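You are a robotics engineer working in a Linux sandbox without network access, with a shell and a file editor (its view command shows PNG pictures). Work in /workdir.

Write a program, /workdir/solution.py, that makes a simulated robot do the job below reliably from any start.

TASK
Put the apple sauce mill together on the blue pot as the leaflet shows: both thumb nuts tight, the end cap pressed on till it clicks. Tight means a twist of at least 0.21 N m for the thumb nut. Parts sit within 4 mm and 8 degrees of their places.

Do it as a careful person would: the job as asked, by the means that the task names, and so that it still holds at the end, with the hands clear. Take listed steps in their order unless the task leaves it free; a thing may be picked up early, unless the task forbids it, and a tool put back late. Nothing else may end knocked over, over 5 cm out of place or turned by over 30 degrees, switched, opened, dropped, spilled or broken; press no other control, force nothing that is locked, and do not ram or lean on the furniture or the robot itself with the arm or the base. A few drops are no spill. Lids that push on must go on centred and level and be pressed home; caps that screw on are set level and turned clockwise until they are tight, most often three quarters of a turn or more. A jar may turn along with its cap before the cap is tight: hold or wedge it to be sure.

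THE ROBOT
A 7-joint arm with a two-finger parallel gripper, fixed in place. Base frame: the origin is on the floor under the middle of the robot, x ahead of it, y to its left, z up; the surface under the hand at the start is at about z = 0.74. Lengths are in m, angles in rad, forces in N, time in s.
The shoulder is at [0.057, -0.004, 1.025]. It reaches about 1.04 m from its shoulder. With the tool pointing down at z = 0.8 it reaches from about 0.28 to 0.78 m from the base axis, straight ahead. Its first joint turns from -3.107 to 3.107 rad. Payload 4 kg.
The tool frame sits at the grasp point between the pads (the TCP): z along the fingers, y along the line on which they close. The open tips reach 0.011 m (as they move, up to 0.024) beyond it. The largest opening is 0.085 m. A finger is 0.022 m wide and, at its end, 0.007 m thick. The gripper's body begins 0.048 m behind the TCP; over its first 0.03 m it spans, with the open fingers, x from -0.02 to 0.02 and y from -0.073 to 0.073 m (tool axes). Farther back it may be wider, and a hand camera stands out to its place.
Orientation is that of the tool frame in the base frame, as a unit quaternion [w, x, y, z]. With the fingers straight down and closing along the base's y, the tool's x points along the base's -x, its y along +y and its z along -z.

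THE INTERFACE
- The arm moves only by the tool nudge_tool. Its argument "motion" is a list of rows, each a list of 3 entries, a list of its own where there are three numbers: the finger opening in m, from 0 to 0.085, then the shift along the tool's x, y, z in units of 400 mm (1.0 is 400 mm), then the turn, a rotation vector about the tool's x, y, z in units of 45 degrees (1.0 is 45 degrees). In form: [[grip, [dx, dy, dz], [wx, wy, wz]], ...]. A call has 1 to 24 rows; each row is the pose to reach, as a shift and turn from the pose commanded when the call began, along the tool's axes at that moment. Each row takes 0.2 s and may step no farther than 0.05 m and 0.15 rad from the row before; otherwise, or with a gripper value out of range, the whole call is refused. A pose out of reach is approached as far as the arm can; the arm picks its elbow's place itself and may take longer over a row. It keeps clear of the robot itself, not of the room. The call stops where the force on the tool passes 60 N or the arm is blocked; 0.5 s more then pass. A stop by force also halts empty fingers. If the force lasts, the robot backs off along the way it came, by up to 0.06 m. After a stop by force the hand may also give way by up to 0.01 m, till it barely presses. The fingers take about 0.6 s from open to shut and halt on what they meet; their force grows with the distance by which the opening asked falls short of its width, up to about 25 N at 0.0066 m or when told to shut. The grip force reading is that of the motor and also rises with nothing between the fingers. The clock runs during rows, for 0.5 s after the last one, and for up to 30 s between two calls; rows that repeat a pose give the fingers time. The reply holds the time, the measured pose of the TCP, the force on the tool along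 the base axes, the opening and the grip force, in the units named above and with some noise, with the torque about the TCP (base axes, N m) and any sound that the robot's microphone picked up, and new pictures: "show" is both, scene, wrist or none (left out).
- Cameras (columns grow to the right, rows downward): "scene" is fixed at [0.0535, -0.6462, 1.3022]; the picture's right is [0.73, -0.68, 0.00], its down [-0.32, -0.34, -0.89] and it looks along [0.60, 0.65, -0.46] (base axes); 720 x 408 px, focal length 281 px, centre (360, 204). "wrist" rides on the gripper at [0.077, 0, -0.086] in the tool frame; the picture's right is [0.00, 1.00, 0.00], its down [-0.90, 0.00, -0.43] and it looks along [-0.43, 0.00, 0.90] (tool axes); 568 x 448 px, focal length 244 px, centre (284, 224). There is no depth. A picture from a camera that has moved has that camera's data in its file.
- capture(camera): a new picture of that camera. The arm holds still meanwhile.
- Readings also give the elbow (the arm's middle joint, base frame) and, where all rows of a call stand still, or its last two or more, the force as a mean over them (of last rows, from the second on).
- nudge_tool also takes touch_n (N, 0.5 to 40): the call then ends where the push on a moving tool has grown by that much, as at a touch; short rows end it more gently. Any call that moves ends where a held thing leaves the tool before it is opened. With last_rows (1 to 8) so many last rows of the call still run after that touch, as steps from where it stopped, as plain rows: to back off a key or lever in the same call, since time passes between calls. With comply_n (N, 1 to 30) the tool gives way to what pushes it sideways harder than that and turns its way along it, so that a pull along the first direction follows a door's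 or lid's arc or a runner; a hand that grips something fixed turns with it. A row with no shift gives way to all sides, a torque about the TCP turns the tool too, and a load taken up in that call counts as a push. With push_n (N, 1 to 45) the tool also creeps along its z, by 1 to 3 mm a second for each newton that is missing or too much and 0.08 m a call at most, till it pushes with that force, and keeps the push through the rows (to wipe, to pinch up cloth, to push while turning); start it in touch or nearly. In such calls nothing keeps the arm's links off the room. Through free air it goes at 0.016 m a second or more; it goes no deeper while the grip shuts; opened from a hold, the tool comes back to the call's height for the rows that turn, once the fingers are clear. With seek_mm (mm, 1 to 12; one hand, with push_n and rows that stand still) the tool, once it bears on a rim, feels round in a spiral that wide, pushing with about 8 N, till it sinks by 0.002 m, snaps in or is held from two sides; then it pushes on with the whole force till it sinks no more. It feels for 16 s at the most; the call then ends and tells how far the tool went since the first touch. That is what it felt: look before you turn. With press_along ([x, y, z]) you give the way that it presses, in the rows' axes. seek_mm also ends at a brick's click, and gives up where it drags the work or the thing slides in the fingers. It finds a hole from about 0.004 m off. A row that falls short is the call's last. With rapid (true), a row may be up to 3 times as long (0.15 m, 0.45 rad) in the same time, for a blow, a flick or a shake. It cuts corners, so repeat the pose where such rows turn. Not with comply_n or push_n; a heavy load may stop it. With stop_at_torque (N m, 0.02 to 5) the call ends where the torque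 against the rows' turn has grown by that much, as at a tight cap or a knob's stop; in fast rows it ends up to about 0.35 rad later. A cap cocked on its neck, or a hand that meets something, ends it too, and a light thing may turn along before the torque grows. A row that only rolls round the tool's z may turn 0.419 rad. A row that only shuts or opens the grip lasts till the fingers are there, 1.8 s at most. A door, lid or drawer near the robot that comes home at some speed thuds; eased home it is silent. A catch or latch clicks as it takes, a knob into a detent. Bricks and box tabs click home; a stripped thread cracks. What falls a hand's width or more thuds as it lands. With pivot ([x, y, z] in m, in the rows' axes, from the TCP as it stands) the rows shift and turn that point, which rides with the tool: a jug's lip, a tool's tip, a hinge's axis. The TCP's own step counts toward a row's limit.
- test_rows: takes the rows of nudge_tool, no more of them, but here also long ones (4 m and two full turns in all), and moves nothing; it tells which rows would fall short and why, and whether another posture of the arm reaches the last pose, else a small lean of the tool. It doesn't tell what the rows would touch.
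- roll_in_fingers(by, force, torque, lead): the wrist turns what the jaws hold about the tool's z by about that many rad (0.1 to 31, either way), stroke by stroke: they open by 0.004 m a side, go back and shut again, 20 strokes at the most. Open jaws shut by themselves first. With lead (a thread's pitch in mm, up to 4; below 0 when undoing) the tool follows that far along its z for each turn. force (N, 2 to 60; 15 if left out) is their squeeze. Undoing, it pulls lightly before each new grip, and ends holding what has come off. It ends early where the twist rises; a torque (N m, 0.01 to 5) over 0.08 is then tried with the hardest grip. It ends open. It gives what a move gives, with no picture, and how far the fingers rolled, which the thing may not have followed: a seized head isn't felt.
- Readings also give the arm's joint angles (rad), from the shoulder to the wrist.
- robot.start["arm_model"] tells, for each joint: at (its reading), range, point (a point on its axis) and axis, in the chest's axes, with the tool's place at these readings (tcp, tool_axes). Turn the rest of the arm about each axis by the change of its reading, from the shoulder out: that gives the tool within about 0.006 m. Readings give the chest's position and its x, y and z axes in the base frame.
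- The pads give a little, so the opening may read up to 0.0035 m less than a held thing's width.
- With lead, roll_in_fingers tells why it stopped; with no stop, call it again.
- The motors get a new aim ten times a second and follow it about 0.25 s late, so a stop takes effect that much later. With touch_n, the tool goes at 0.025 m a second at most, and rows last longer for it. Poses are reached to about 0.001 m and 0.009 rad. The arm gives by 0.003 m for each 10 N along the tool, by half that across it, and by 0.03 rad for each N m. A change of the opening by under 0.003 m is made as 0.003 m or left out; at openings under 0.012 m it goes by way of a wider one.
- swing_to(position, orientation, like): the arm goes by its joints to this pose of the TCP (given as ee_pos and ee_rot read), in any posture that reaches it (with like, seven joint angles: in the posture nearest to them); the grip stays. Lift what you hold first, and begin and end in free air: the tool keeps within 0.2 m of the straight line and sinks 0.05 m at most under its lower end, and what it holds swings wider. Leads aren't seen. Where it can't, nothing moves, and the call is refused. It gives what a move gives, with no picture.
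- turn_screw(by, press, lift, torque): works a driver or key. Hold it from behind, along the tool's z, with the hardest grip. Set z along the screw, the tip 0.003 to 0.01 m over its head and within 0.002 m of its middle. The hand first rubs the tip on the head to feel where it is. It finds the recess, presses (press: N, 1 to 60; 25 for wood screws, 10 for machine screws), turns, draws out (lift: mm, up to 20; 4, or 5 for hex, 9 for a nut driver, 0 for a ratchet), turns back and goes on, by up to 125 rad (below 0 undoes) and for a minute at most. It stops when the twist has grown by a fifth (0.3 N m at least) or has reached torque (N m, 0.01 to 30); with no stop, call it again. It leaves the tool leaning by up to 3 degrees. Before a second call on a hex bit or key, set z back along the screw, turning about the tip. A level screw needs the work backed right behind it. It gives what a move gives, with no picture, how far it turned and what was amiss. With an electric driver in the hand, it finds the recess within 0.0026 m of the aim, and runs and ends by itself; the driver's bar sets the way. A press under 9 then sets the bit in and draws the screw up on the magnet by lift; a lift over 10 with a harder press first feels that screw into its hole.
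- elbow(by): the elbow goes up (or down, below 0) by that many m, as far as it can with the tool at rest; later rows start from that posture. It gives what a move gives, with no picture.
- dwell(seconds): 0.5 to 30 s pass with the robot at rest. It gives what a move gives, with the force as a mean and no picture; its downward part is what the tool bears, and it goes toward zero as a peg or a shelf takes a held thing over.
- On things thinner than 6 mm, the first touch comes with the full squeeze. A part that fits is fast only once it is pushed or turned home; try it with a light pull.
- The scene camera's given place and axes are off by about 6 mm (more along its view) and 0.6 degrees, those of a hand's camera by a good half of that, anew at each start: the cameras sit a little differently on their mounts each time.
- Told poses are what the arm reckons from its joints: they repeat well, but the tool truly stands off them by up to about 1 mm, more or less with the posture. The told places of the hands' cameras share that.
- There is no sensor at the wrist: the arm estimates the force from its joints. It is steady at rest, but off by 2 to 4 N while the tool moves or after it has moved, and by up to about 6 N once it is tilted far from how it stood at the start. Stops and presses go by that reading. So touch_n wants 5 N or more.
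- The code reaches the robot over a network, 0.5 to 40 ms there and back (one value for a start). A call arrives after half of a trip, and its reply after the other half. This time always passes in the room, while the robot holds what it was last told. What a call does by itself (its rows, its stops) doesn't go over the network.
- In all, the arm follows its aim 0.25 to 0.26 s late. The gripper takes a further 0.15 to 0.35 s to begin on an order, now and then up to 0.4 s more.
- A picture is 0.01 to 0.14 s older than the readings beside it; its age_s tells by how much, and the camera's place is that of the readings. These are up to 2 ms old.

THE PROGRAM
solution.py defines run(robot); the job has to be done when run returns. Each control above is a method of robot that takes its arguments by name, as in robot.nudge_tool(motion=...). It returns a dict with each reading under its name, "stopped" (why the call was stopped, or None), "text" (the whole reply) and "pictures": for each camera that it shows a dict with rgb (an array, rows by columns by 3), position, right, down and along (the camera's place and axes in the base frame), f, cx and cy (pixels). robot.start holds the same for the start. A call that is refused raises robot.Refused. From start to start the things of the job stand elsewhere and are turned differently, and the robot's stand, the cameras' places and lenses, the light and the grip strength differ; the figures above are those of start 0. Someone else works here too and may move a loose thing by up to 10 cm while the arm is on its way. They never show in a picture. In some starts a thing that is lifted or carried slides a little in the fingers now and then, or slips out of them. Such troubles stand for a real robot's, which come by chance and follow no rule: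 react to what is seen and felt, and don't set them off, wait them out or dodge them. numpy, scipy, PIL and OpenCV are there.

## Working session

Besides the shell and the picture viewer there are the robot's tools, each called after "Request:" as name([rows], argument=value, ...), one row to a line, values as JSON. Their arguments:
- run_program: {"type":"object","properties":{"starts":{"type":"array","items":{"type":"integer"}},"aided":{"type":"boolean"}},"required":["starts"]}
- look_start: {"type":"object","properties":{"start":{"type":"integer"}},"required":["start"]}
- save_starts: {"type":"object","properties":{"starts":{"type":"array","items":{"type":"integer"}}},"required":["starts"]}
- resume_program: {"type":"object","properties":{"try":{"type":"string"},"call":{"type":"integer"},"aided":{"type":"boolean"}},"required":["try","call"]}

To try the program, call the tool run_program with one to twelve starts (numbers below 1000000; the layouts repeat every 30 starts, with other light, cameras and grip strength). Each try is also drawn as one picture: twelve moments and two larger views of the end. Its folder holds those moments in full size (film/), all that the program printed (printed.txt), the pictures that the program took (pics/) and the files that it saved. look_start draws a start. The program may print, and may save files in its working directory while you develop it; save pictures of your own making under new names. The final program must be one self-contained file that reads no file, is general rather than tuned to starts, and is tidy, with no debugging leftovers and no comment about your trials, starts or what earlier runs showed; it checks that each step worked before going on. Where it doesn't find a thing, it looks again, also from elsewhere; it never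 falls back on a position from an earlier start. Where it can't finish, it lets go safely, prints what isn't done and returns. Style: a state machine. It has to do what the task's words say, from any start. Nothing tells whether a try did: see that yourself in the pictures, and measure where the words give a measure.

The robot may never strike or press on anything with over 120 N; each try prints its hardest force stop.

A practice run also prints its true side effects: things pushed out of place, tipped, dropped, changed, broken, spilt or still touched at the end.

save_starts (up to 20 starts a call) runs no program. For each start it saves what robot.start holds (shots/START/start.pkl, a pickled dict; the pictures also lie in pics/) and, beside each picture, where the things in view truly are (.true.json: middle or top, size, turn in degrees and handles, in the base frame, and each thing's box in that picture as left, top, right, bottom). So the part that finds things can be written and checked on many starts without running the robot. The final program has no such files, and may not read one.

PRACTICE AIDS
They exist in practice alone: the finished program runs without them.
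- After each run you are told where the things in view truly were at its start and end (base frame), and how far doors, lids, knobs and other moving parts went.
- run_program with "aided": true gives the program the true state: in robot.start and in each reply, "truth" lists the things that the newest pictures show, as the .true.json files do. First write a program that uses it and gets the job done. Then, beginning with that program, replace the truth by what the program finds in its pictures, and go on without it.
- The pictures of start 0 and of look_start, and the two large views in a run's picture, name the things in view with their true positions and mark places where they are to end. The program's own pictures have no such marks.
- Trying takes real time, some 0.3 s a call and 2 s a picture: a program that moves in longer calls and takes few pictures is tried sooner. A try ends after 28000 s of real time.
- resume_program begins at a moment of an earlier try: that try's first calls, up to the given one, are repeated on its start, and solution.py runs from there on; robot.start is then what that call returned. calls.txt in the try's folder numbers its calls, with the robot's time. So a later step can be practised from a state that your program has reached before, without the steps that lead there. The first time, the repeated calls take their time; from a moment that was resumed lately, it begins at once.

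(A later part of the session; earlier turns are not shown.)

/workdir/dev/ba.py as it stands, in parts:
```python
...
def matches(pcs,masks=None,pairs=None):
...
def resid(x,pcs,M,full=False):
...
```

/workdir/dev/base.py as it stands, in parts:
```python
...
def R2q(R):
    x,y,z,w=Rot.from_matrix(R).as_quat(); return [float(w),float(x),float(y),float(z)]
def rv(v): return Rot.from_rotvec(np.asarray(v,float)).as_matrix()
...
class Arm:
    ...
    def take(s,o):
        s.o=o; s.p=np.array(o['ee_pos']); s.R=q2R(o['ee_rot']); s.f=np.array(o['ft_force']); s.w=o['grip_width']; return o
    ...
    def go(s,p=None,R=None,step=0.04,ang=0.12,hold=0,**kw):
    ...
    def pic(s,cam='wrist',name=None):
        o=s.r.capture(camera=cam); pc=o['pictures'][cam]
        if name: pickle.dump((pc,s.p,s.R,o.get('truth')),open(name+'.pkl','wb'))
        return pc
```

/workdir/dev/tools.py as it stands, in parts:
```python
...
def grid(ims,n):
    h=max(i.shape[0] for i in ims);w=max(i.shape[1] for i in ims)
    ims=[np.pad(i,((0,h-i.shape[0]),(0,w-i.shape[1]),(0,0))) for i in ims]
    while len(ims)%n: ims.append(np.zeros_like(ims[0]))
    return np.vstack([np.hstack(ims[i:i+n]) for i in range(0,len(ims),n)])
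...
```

View /workdir/pics/a.png

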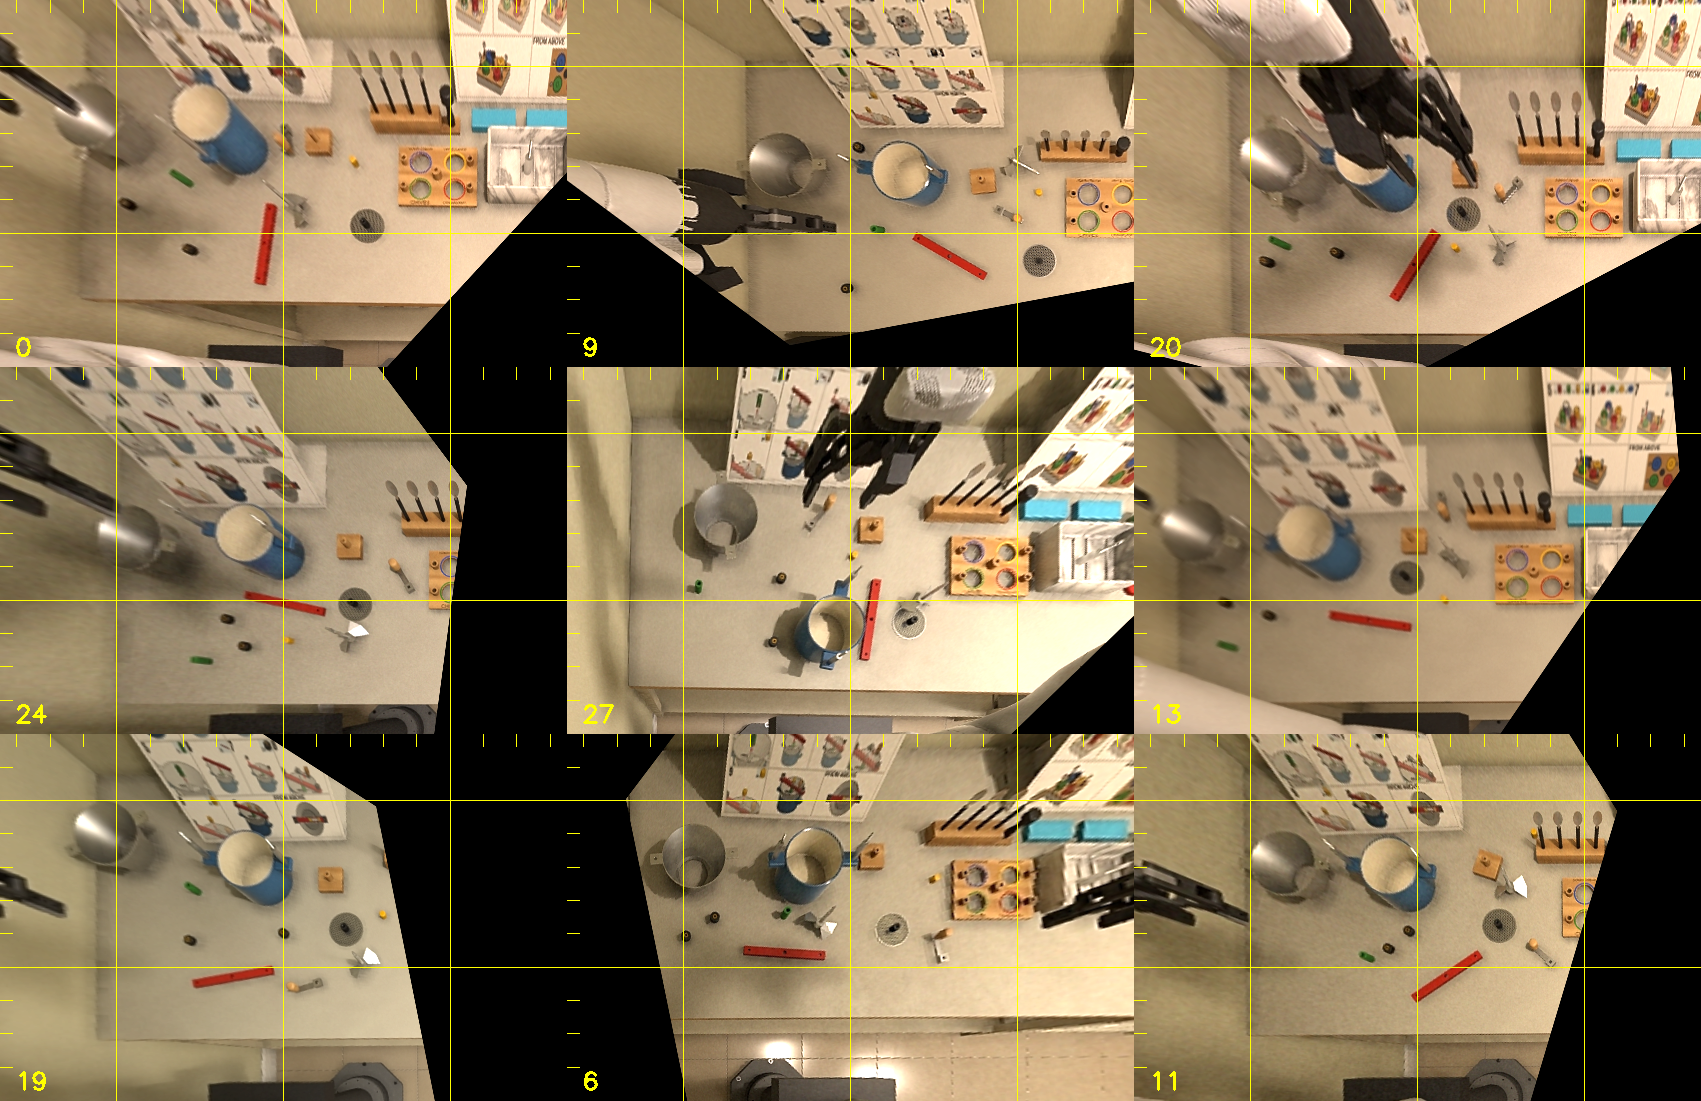

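```bash
cd /workdir; cat >> dev/base.py <<'E'
SH=np.array([0.06,0,1.0247]);L1,L2,L3=0.4208,0.3143,0.3095
def Rz(a): return rv([0,0,a])
def Ry(a): return rv([0,a,0])
def tool(h,t=0.): return Rz(h)@Ry(-t)@np.diag([1.,-1,-1])
def wrap(a): return (a+np.pi)%(2*np.pi)-np.pi
def ik(p,R):
    w=np.asarray(p)-L3*R[:,2]-SH;d=np.linalg.norm(w)
    if d>0.73: return None
    q1=np.arctan2(w[1],w[0]);q4=np.arccos((d*d-L1*L1-L2*L2)/(2*L1*L2))
    q2=np.arctan2(np.hypot(w[0],w[1]),w[2])-np.arctan2(L2*np.sin(q4),L1+L2*np.cos(q4))
    M=(Rz(q1)@Ry(q2+q4)).T@R@np.diag([-1.,-1,1])
    q6=np.arccos(M[2,2]);q5=-np.arctan2(M[1,2],M[0,2]);q7=-np.arctan2(M[2,1],-M[2,0])
    return np.array([q1,q2,0,q4,q5,q6,q7])
def swing(a,p,R):
    o=a.take(a.r.swing_to(position=[float(x) for x in p],orientation=R2q(R),like=[float(x) for x in ik(p,R)]))
    a.cp,a.cR=a.p.copy(),a.R.copy()
    return o
def polar(r,az,z): return np.array([0.06+r*np.cos(az),r*np.sin(az),z])
E
cat > dev/ex2.py <<'E'
import time
def run(robot):
    a=Arm(robot)
    o=swing(a,[0.5,0,1.05],tool(0,0));print(o['text'],ik([0.5,0,1.05],tool(0,0)))
    for i,h in enumerate((0,1.0,2.0,-2.0,-1.0)):
        o=swing(a,[0.6,0,1.0],tool(h,0)); a.pic(name=f'roll{i}'); print(o['joint angles'],a.p,o['clock'])
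    for i,(r,az,t) in enumerate([(0.45,0.3,0),(0.45,-0.15,0),(0.45,-0.6,0),(0.67,-0.7,.35),(0.67,-0.35,.35),(0.67,0,.35),(0.67,0.3,.35)]):
        a.go(polar(r,az,1.02),tool(az,t),hold=1); a.pic(name=f'sv{i}');print(a.o['joint angles'],ik(a.p,a.R).round(3),a.o['clock'])
    a.go([0.45,0,0.95],tool(0.0,0))
    for i,g in enumerate((0.085,0.06,0.04,0.02,0.0)):
        a.go(grip=g,hold=5);a.pic(name=f'f{i}');print(a.w,a.o['grasp_force'])
    a.go(grip=0.04)
    T={t['name']:t for t in robot.start['truth']}
    c=np.array(T['mill pot']['centre']);y=np.radians(T['mill pot']['yaw'])
    if robot.start['ee_pos'][1]>0.2:
        n=np.array([-np.sin(y),np.cos(y),0]);n*=-np.sign(n[0]);g=c+n*0.076;h=np.arctan2(n[1],n[0])+np.pi/2
        a.go([g[0],g[1],0.95],tool(wrap(h),0));a.go([g[0],g[1],0.812],step=.02);a.go(grip=0,hold=5);print(a.o['text']);a.pic()
        o=robot.dwell(seconds=1);print(o['ft_force'])
        a.go(a.cp+[0,0,0.03],step=.01,hold=3);print(a.o['text']);a.pic();a.pic('scene')
        a.go(a.cp+[-0.08,-0.02,0],tool(wrap(h)+0.6,0),step=.01);a.go(a.cp-[0,0,0.03],step=.01);a.go(grip=0.04,hold=3);a.go(a.cp+[0,0,0.15])
E
cat dev/base.py dev/ex2.py > solution.py
```

```text
(no output)
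```

Request:
run_program(starts=[0,5,4], aided=true)

```text
start 0: the program ran to its end; ended at 64 s after 37 calls; force stops 0; side effects: none; picture: runs/008_start0/film.png
truly, at the start (base frame, m): mill pot middle [0.744, 0.126, 0.813], turned 5.0 degrees; mill hopper middle [0.753, 0.446, 0.773], turned 169.0 degrees; sieve disc middle [0.523, -0.247, 0.75], turned 115.0 degrees; mill rotor middle [0.557, -0.052, 0.787], turned -170.0 degrees; spacer sleeve middle [0.642, 0.282, 0.755], turned 8.0 degrees; bridge bar middle [0.461, 0.048, 0.745], turned 173.0 degrees; mill crank middle [0.768, -0.014, 0.761], turned -168.0 degrees; thumb nut middle [0.568, 0.442, 0.749], turned -31.0 degrees; thumb nut middle [0.437, 0.259, 0.749], turned -161.0 degrees; end cap middle [0.708, -0.21, 0.748], turned -94.0 degrees; rotor rest middle [0.765, -0.105, 0.756], turned -90.0 degrees
truly, at the end (base frame, m): mill pot middle [0.744, 0.126, 0.813], turned 5.0 degrees; mill hopper middle [0.753, 0.446, 0.773], turned 169.0 degrees; sieve disc middle [0.523, -0.247, 0.75], turned 115.0 degrees; mill rotor middle [0.557, -0.052, 0.787], turned -170.0 degrees; bridge bar middle [0.461, 0.048, 0.745], turned 173.0 degrees; mill crank middle [0.768, -0.014, 0.761], turned -168.0 degrees; thumb nut middle [0.568, 0.442, 0.749], turned -31.0 degrees; thumb nut middle [0.437, 0.259, 0.749], turned -161.0 degrees; end cap middle [0.708, -0.21, 0.748], turned -94.0 degrees; rotor rest middle [0.765, -0.105, 0.756], turned -90.0 degrees
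clock: 8.3
ee_pos: [0.4997, -0.0, 1.0498]
ee_rot: [0.001, 1.0, -0.001, 0.0]
ft_force: [-1.1, -1.8, -0.2]
wrist_torque: [0.45, -0.27, -0.18]
grip_width: 0.0851
grasp_force: 0.0
joint angles: [-0.019, 0.321, -0.026, 1.457, 0.01, 1.363, -0.009]
elbow: [0.192, -0.0079, 1.4241]
chest position: [-0.0, -0.0001, 1.0247]
chest axes: [[1.0, 0.0, 0.0], [0.0, 1.0, 0.0], [0.0, 0.0, 1.0]] [ 0.          0.32011441  0.          1.45776855 -0.          1.36370969
 -0.        ]
[-0.009, 0.59, -0.014, 1.19, 0.01, 1.365, -0.005] [6.003e-01 1.000e-04 9.998e-01] 9.7
[-0.023, 0.583, -0.04, 1.201, 0.024, 1.354, 0.984] [ 5.9950e-01 -1.0000e-04  1.0003e+00] 13.4
[-0.024, 0.585, -0.038, 1.199, 0.021, 1.354, 1.988] [ 6.0040e-01 -4.0000e-04  1.0003e+00] 17.0
[0.005, 0.583, 0.01, 1.203, -0.005, 1.354, -1.993] [5.995e-01 2.000e-04 1.000e+00] 29.2
[-0.007, 0.588, -0.007, 1.19, 0.003, 1.365, -1.0] [0.6003 0.     1.0002] 32.9
[0.068, 0.379, -0.337, 1.499, 0.133, 1.279, -0.119] [ 0.304  0.354  0.     1.509  0.005  1.272 -0.005] 35.9
[-0.255, 0.367, -0.147, 1.496, 0.056, 1.283, -0.045] [-1.500e-01  3.590e-01  0.000e+00  1.500e+00  2.000e-03  1.282e+00
  1.000e-03] 37.9
[-0.571, 0.358, 0.047, 1.501, -0.017, 1.281, 0.021] [-0.602  0.36   0.     1.499 -0.     1.283  0.003] 40.0
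[-0.661, 0.646, 0.089, 1.086, -0.075, 1.063, 0.051] [-0.703  0.646  0.     1.085 -0.006  1.059  0.008] 42.0
[-0.344, 0.641, 0.012, 1.094, -0.005, 1.052, 0.003] [-0.348  0.643  0.     1.09   0.004  1.055 -0.004] 44.8
[-0.047, 0.646, -0.096, 1.091, 0.08, 1.052, -0.047] [ 0.003  0.642  0.     1.092  0.008  1.053 -0.007] 46.7
[0.22, 0.649, -0.162, 1.091, 0.129, 1.052, -0.077] [ 0.302  0.64   0.     1.097  0.004  1.048 -0.003] 48.7
0.0851 0.0
0.06 0.0
0.0399 0.0
0.0201 0.1
0.0 19.2

start 5: the program ran to its end; ended at 81 s after 49 calls; force stops 0; side effects: none; picture: runs/008_start5/film.png
truly, at the start (base frame, m): mill pot middle [0.757, 0.152, 0.813], turned -79.0 degrees; mill hopper middle [0.778, 0.448, 0.773], turned 95.0 degrees; sieve disc middle [0.619, -0.175, 0.75], turned 166.0 degrees; mill rotor middle [0.628, -0.215, 0.79], turned -12.0 degrees; spacer sleeve middle [0.578, 0.389, 0.755], turned 138.0 degrees; bridge bar middle [0.508, 0.167, 0.745], turned 71.0 degrees; mill crank middle [0.698, -0.034, 0.761], turned -18.0 degrees; thumb nut middle [0.485, 0.351, 0.749], turned 33.0 degrees; thumb nut middle [0.614, 0.036, 0.749], turned -40.0 degrees; end cap middle [0.72, -0.106, 0.748], turned 95.0 degrees
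truly, at the end (base frame, m): mill pot middle [0.66, 0.161, 0.813], turned -53.0 degrees; mill hopper middle [0.778, 0.448, 0.773], turned 95.0 degrees; sieve disc middle [0.619, -0.175, 0.75], turned 166.0 degrees; mill rotor middle [0.628, -0.215, 0.79], turned -12.0 degrees; spacer sleeve middle [0.578, 0.389, 0.755], turned 138.0 degrees; bridge bar middle [0.508, 0.167, 0.745], turned 71.0 degrees; mill crank middle [0.698, -0.034, 0.761], turned -18.0 degrees; thumb nut middle [0.485, 0.351, 0.749], turned 33.0 degrees; thumb nut middle [0.614, 0.036, 0.749], turned -40.0 degrees; end cap middle [0.72, -0.106, 0.748], turned 95.0 degrees; rotor rest middle [0.815, -0.105, 0.756], turned -90.0 degrees; apple sauce mill leaflet middle [1.018, 0.14, 0.873], turned -91.0 degrees
 axes: [[1.0, 0.0, 0.0], [0.0, 1.0, 0.0], [0.0, 0.0, 1.0]] [ 0.          0.32011441  0.          1.45776855 -0.          1.36370969
 -0.        ]
[0.005, 0.59, 0.016, 1.19, -0.01, 1.367, 0.012] [ 5.999e-01 -3.000e-04  9.998e-01] 9.3
[-0.021, 0.586, -0.037, 1.196, 0.023, 1.36, 0.986] [5.9970e-01 2.0000e-04 1.0005e+00] 12.9
[-0.021, 0.585, -0.035, 1.199, 0.021, 1.356, 1.988] [5.9990e-01 2.0000e-04 1.0004e+00] 16.5
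[0.0, 0.583, 0.005, 1.201, -0.003, 1.354, -1.988] [6.0000e-01 1.0000e-04 1.0004e+00] 28.8
[0.0, 0.586, 0.003, 1.194, -0.002, 1.361, -0.998] [6.0000e-01 3.0000e-04 1.0001e+00] 32.4
[0.073, 0.379, -0.326, 1.496, 0.126, 1.281, -0.115] [ 3.010e-01  3.560e-01  0.000e+00  1.504e+00  1.000e-03  1.276e+00
 -2.000e-03] 35.4
[-0.251, 0.365, -0.138, 1.496, 0.049, 1.281, -0.037] [-0.154  0.36   0.     1.5   -0.004  1.281  0.009] 37.4
[-0.567, 0.365, 0.056, 1.494, -0.023, 1.288, 0.03] [-0.604  0.365  0.     1.492 -0.003  1.288  0.008] 39.4
[-0.653, 0.649, 0.099, 1.08, -0.077, 1.065, 0.051] [-0.7    0.65   0.     1.08   0.     1.062  0.003] 41.3
[-0.361, 0.649, -0.017, 1.079, 0.012, 1.063, -0.003] [-3.490e-01  6.490e-01  0.000e+00  1.081e+00  1.000e-03  1.062e+00
  2.000e-03] 43.5
[-0.047, 0.653, -0.094, 1.079, 0.073, 1.066, -0.044] [ 1.000e-03  6.480e-01  0.000e+00  1.081e+00  1.000e-03  1.065e+00
 -3.000e-03] 45.6
[0.22, 0.654, -0.161, 1.08, 0.122, 1.066, -0.07] [ 3.000e-01  6.450e-01  0.000e+00  1.086e+00  0.000e+00  1.062e+00
 -1.000e-03] 47.6
0.0851 0.0
0.0604 0.1
0.0403 0.1
0.0205 0.1
0.0 22.5
clock: 69.3
ee_pos: [0.6841, 0.1378, 0.8125]
ee_rot: [-0.003, 0.772, -0.635, 0.002]
ft_force: [3.4, 0.7, -0.2]
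mean force: [2.57, 0.62, -0.21]
wrist_torque: [0.11, -0.03, -0.16]
grip_width: 0.0073
grasp_force: 29.8
joint angles: [0.305, 0.993, 0.215, 1.021, -0.199, 1.138, -1.48]
elbow: [0.399, 0.101, 1.253]
joints allow a turn about the tool's z of: [1.745, -5.061]
chest position: [0.0002, -0.0001, 1.0249]
chest axes: [[1.0, 0.0, -0.0001], [0.0, 1.0, 0.0], [0.0001, 0.0, 1.0]]
[2.8, 0.7, -0.5]
clock: 72.8
ee_pos: [0.6778, 0.1364, 0.822]
ee_rot: [0.015, 0.772, -0.635, -0.012]
ft_force: [1.0, 0.6, -15.9]
mean force: [2.02, 1.53, -16.56]
wrist_torque: [-0.14, 0.68, -0.18]
grip_width: 0.0073
grasp_force: 30.1
joint angles: [0.304, 1.0, 0.218, 0.972, -0.194, 1.223, -1.487]
elbow: [0.4, 0.1009, 1.251]
joints allow a turn about the tool's z of: [1.745, -5.061]
chest position: [0.0005, 0.0, 1.0249]
chest axes: [[1.0, 0.0, -0.0004], [0.0, 1.0, -0.0001], [0.0004, 0.0001, 1.0]]

start 4: the program ran to its end; ended at 80 s after 49 calls; force stops 0; side effects: none; picture: runs/008_start4/film.png
truly, at the start (base frame, m): mill pot middle [0.711, 0.232, 0.813], turned 98.0 degrees; mill hopper middle [0.725, 0.511, 0.773], turned -84.0 degrees; sieve disc middle [0.502, -0.049, 0.75], turned -120.0 degrees; mill rotor middle [0.554, -0.065, 0.781], turned 87.0 degrees; spacer sleeve middle [0.487, 0.528, 0.755], turned 126.0 degrees; bridge bar middle [0.515, 0.282, 0.745], turned -110.0 degrees; mill crank middle [0.571, -0.175, 0.761], turned 167.0 degrees; thumb nut middle [0.841, 0.312, 0.749], turned 128.0 degrees; thumb nut middle [0.594, 0.466, 0.749], turned 174.0 degrees; end cap middle [0.606, -0.01, 0.748], turned 21.0 degrees
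truly, at the end (base frame, m): mill pot middle [0.611, 0.252, 0.813], turned 133.0 degrees; mill hopper middle [0.725, 0.511, 0.773], turned -84.0 degrees; sieve disc middle [0.502, -0.049, 0.75], turned -120.0 degrees; mill rotor middle [0.554, -0.065, 0.781], turned 87.0 degrees; spacer sleeve middle [0.487, 0.528, 0.755], turned 126.0 degrees; bridge bar middle [0.515, 0.282, 0.745], turned -110.0 degrees; mill crank middle [0.571, -0.175, 0.761], turned 167.0 degrees; thumb nut middle [0.841, 0.312, 0.749], turned 128.0 degrees; thumb nut middle [0.594, 0.466, 0.749], turned 174.0 degrees; end cap middle [0.606, -0.01, 0.748], turned 21.0 degrees; rotor rest middle [0.765, -0.005, 0.756], turned -90.0 degrees; apple sauce mill leaflet middle [0.981, 0.17, 0.873], turned -92.0 degrees
]
elbow: [0.193, -0.004, 1.4239]
chest position: [0.0002, 0.0001, 1.0247]
chest axes: [[1.0, 0.0, 0.0], [0.0, 1.0, 0.0], [0.0, 0.0, 1.0]] [ 0.          0.32011441  0.          1.45776855 -0.          1.36370969
 -0.        ]
[0.01, 0.588, 0.026, 1.192, -0.017, 1.365, 0.019] [6.004e-01 2.000e-04 9.995e-01] 9.0
[-0.016, 0.588, -0.019, 1.194, 0.009, 1.363, 1.0] [ 6.0000e-01 -1.0000e-04  1.0005e+00] 12.7
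[-0.017, 0.586, -0.026, 1.196, 0.012, 1.36, 1.991] [5.9980e-01 4.0000e-04 1.0002e+00] 16.3
[0.003, 0.583, 0.007, 1.201, 0.0, 1.354, -1.995] [6.0020e-01 2.0000e-04 1.0004e+00] 28.5
[-0.002, 0.586, 0.003, 1.194, -0.003, 1.361, -0.997] [ 6.001e-01 -3.000e-04  9.998e-01] 32.2
[0.077, 0.38, -0.326, 1.491, 0.129, 1.29, -0.113] [ 0.304  0.358  0.     1.5    0.004  1.282 -0.002] 35.2
[-0.25, 0.363, -0.136, 1.499, 0.052, 1.279, -0.042] [-0.15   0.358  0.     1.503  0.002  1.277  0.003] 37.1
[-0.567, 0.358, 0.056, 1.501, -0.024, 1.281, 0.026] [-0.603  0.359  0.     1.499 -0.003  1.28   0.002] 39.1
[-0.653, 0.646, 0.099, 1.082, -0.079, 1.066, 0.051] [-7.000e-01  6.480e-01  0.000e+00  1.078e+00 -1.000e-03  1.066e+00
  2.000e-03] 41.1
[-0.358, 0.646, -0.014, 1.084, 0.009, 1.061, 0.002] [-0.349  0.647  0.     1.082 -0.002  1.062  0.007] 43.1
[-0.042, 0.649, -0.087, 1.08, 0.072, 1.063, -0.044] [ 0.004  0.646  0.     1.085  0.006  1.059 -0.008] 45.2
[0.225, 0.653, -0.155, 1.082, 0.124, 1.065, -0.072] [ 0.304  0.645  0.     1.086  0.006  1.062 -0.004] 47.3
0.0851 0.0
0.06 0.1
0.0401 0.1
0.0199 0.0
0.0 29.1
clock: 68.5
ee_pos: [0.6361, 0.2214, 0.8119]
ee_rot: [-0.001, 0.752, -0.659, 0.001]
ft_force: [2.1, 1.7, -1.6]
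mean force: [1.2, 1.41, -1.65]
wrist_torque: [-0.09, -0.26, -0.09]
grip_width: 0.0072
grasp_force: 39.0
joint angles: [0.45, 0.944, 0.187, 1.133, -0.171, 1.077, -1.698]
elbow: [0.3702, 0.144, 1.2711]
joints allow a turn about the tool's z of: [1.745, -5.411]
chest position: [0.0003, 0.0001, 1.0247]
chest axes: [[1.0, 0.0, -0.0001], [0.0, 1.0, 0.0], [0.0001, 0.0, 1.0]]
[2.0, 1.5, -1.6]
clock: 72.0
ee_pos: [0.6304, 0.2195, 0.8227]
ee_rot: [0.019, 0.755, -0.655, -0.014]
ft_force: [0.0, 0.9, -18.1]
mean force: [1.37, 1.13, -18.28]
wrist_torque: [-0.01, 0.75, 0.15]
grip_width: 0.0072
grasp_force: 38.6
joint angles: [0.445, 0.951, 0.187, 1.077, -0.168, 1.173, -1.693]
elbow: [0.372, 0.143, 1.2679]
joints allow a turn about the tool's z of: [1.745, -5.411]
chest position: [0.0005, 0.0002, 1.0247]
chest axes: [[1.0, 0.0, -0.0003], [0.0, 1.0, -0.0001], [0.0003, 0.0001, 1.0]]
```

```bash
cd /workdir; ls runs
```

```text
002_start1
004_start0
005_start0
006_start0
007_start0
008_start0
008_start4
008_start5
```

View /workdir/runs/008_start4/film.png

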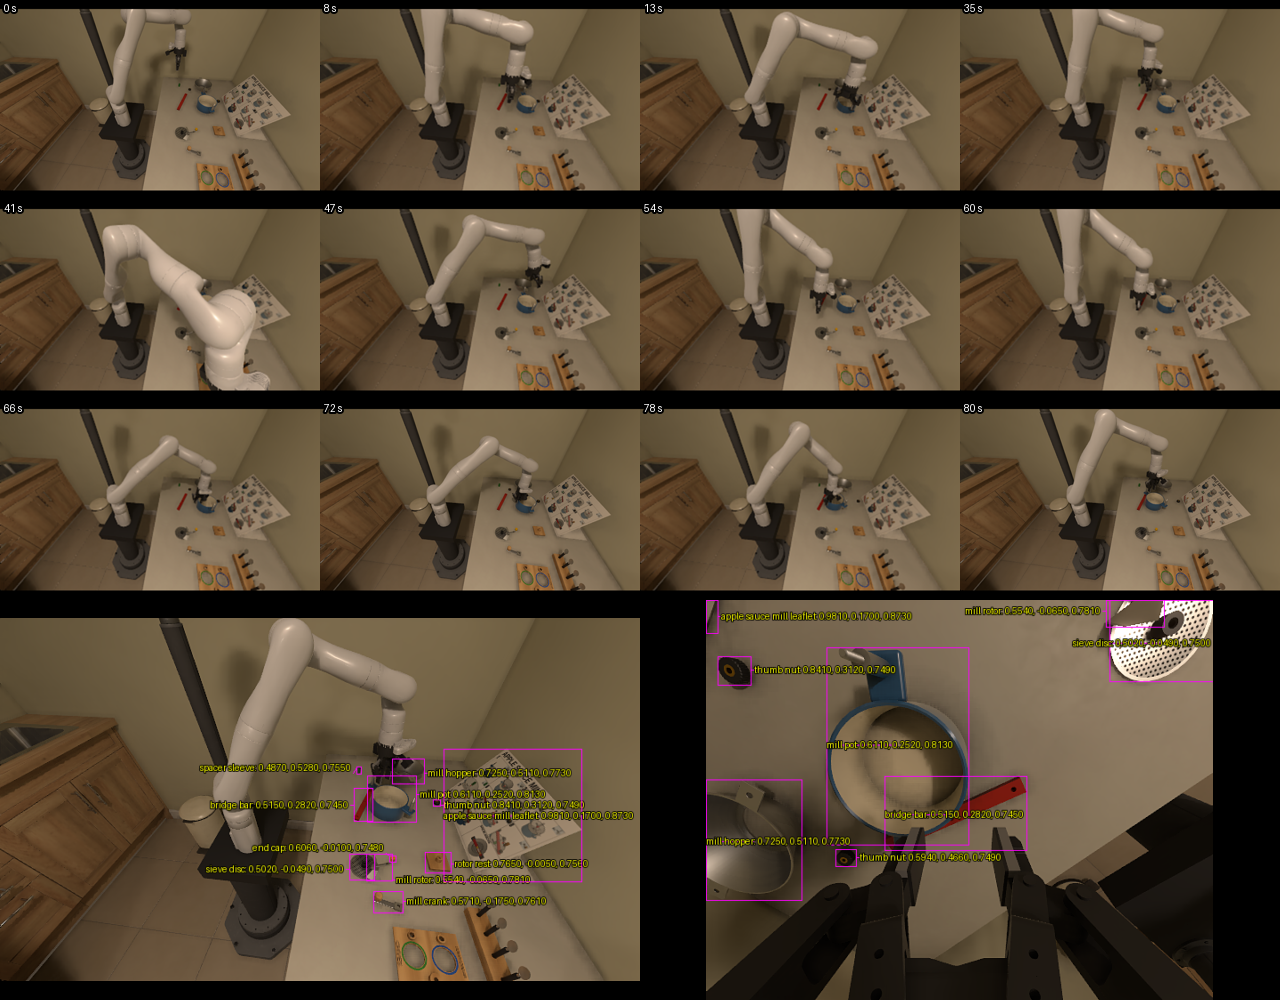

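```bash
cd /workdir; cat > dev/ba2.py <<'E'
from ba import *
np.set_printoptions(precision=2,suppress=True,linewidth=150)
ims=[]
for s in (0,5,4):
    L=lambda n:pickle.load(open(f'/workdir/runs/008_start{s}/{n}.pkl','rb'))[0]
    roll=[L(f'roll{i}') for i in range(5)];sv=[L(f'sv{i}') for i in range(7)]
    for nm,pcs in(('roll',roll),('sv',sv),('all',roll+sv)):
        M=matches(pcs);r,ta,tb,P,sn=resid(np.zeros(6),pcs,M,True)
        ok=(abs(r)<8)&(ta>0.05)&(tb>0.05)&(sn>0.1)&(P[:,2]>0.72)&(P[:,2]<1.02)&(ta<.7);M=M[ok]
        F=lambda x:np.r_[resid(x,pcs,M),x/[3,3,3,6,6,6]*.3]
        x=least_squares(F,np.zeros(6),loss='cauchy',f_scale=1.).x
        o=least_squares(F,x,loss='cauchy',f_scale=.3);x=o.x
        r,ta,tb,P,sn=resid(x,pcs,M,True)
        print(s,nm,len(M),x,np.median(abs(r)).round(2),np.sqrt(np.diag(np.linalg.inv(o.jac.T@o.jac)))*.3)
    ims+=[L(f'f{i}')['rgb'][:,:,::-1] for i in (0,2,4)]
cv2.imwrite('/workdir/pics/a.png',np.clip(grid(ims[:6],3)*1.5,0,255))
E
cd dev; python3 ba2.py
```

```text
0 roll 93 [ 1.03 -0.56 -0.13 -2.41  2.2   0.63] 0.45 [0.88 3.13 3.01 3.06 3.21 5.67]
0 sv 39 [ 2.54  0.33  0.96 -6.18  1.08  3.07] 0.19 [1.9  2.76 2.38 9.08 2.87 2.21]
0 all 258 [ 1.14 -0.78  2.52 -3.89  2.13  0.61] 0.42 [0.42 1.17 1.27 1.97 0.93 0.65]
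5 roll 130 [-0.09 -0.91 -0.07 -1.01 -0.33  0.1 ] 0.33 [0.75 3.39 3.   2.49 2.91 5.43]
5 sv 102 [ 0.77  0.15  2.1  -3.16  1.01 -2.43] 0.21 [1.59 2.77 2.27 5.58 1.52 2.11]
5 all 413 [-0.2  -0.69  4.38  0.63  0.97 -4.14] 0.28 [0.28 0.82 0.73 1.61 0.69 0.41]
4 roll 113 [ 1.42 -0.23 -0.06  0.33 -4.34 -2.01] 0.2 [0.83 2.96 3.   1.71 3.56 6.79]
4 sv 55 [ 0.18 -0.61 -0.05 -0.78 -3.71 -1.94] 0.15 [1.49 2.65 1.93 5.08 2.61 1.66]
4 all 295 [ 1.08 -0.46 -1.16  1.16 -3.82 -0.22] 0.24 [0.41 0.69 0.84 1.4  0.98 0.55][ WARN:0@5.100] global loadsave.cpp:1063 imwrite_ Unsupported depth image for selected encoder is fallbacked to CV_8U.
```

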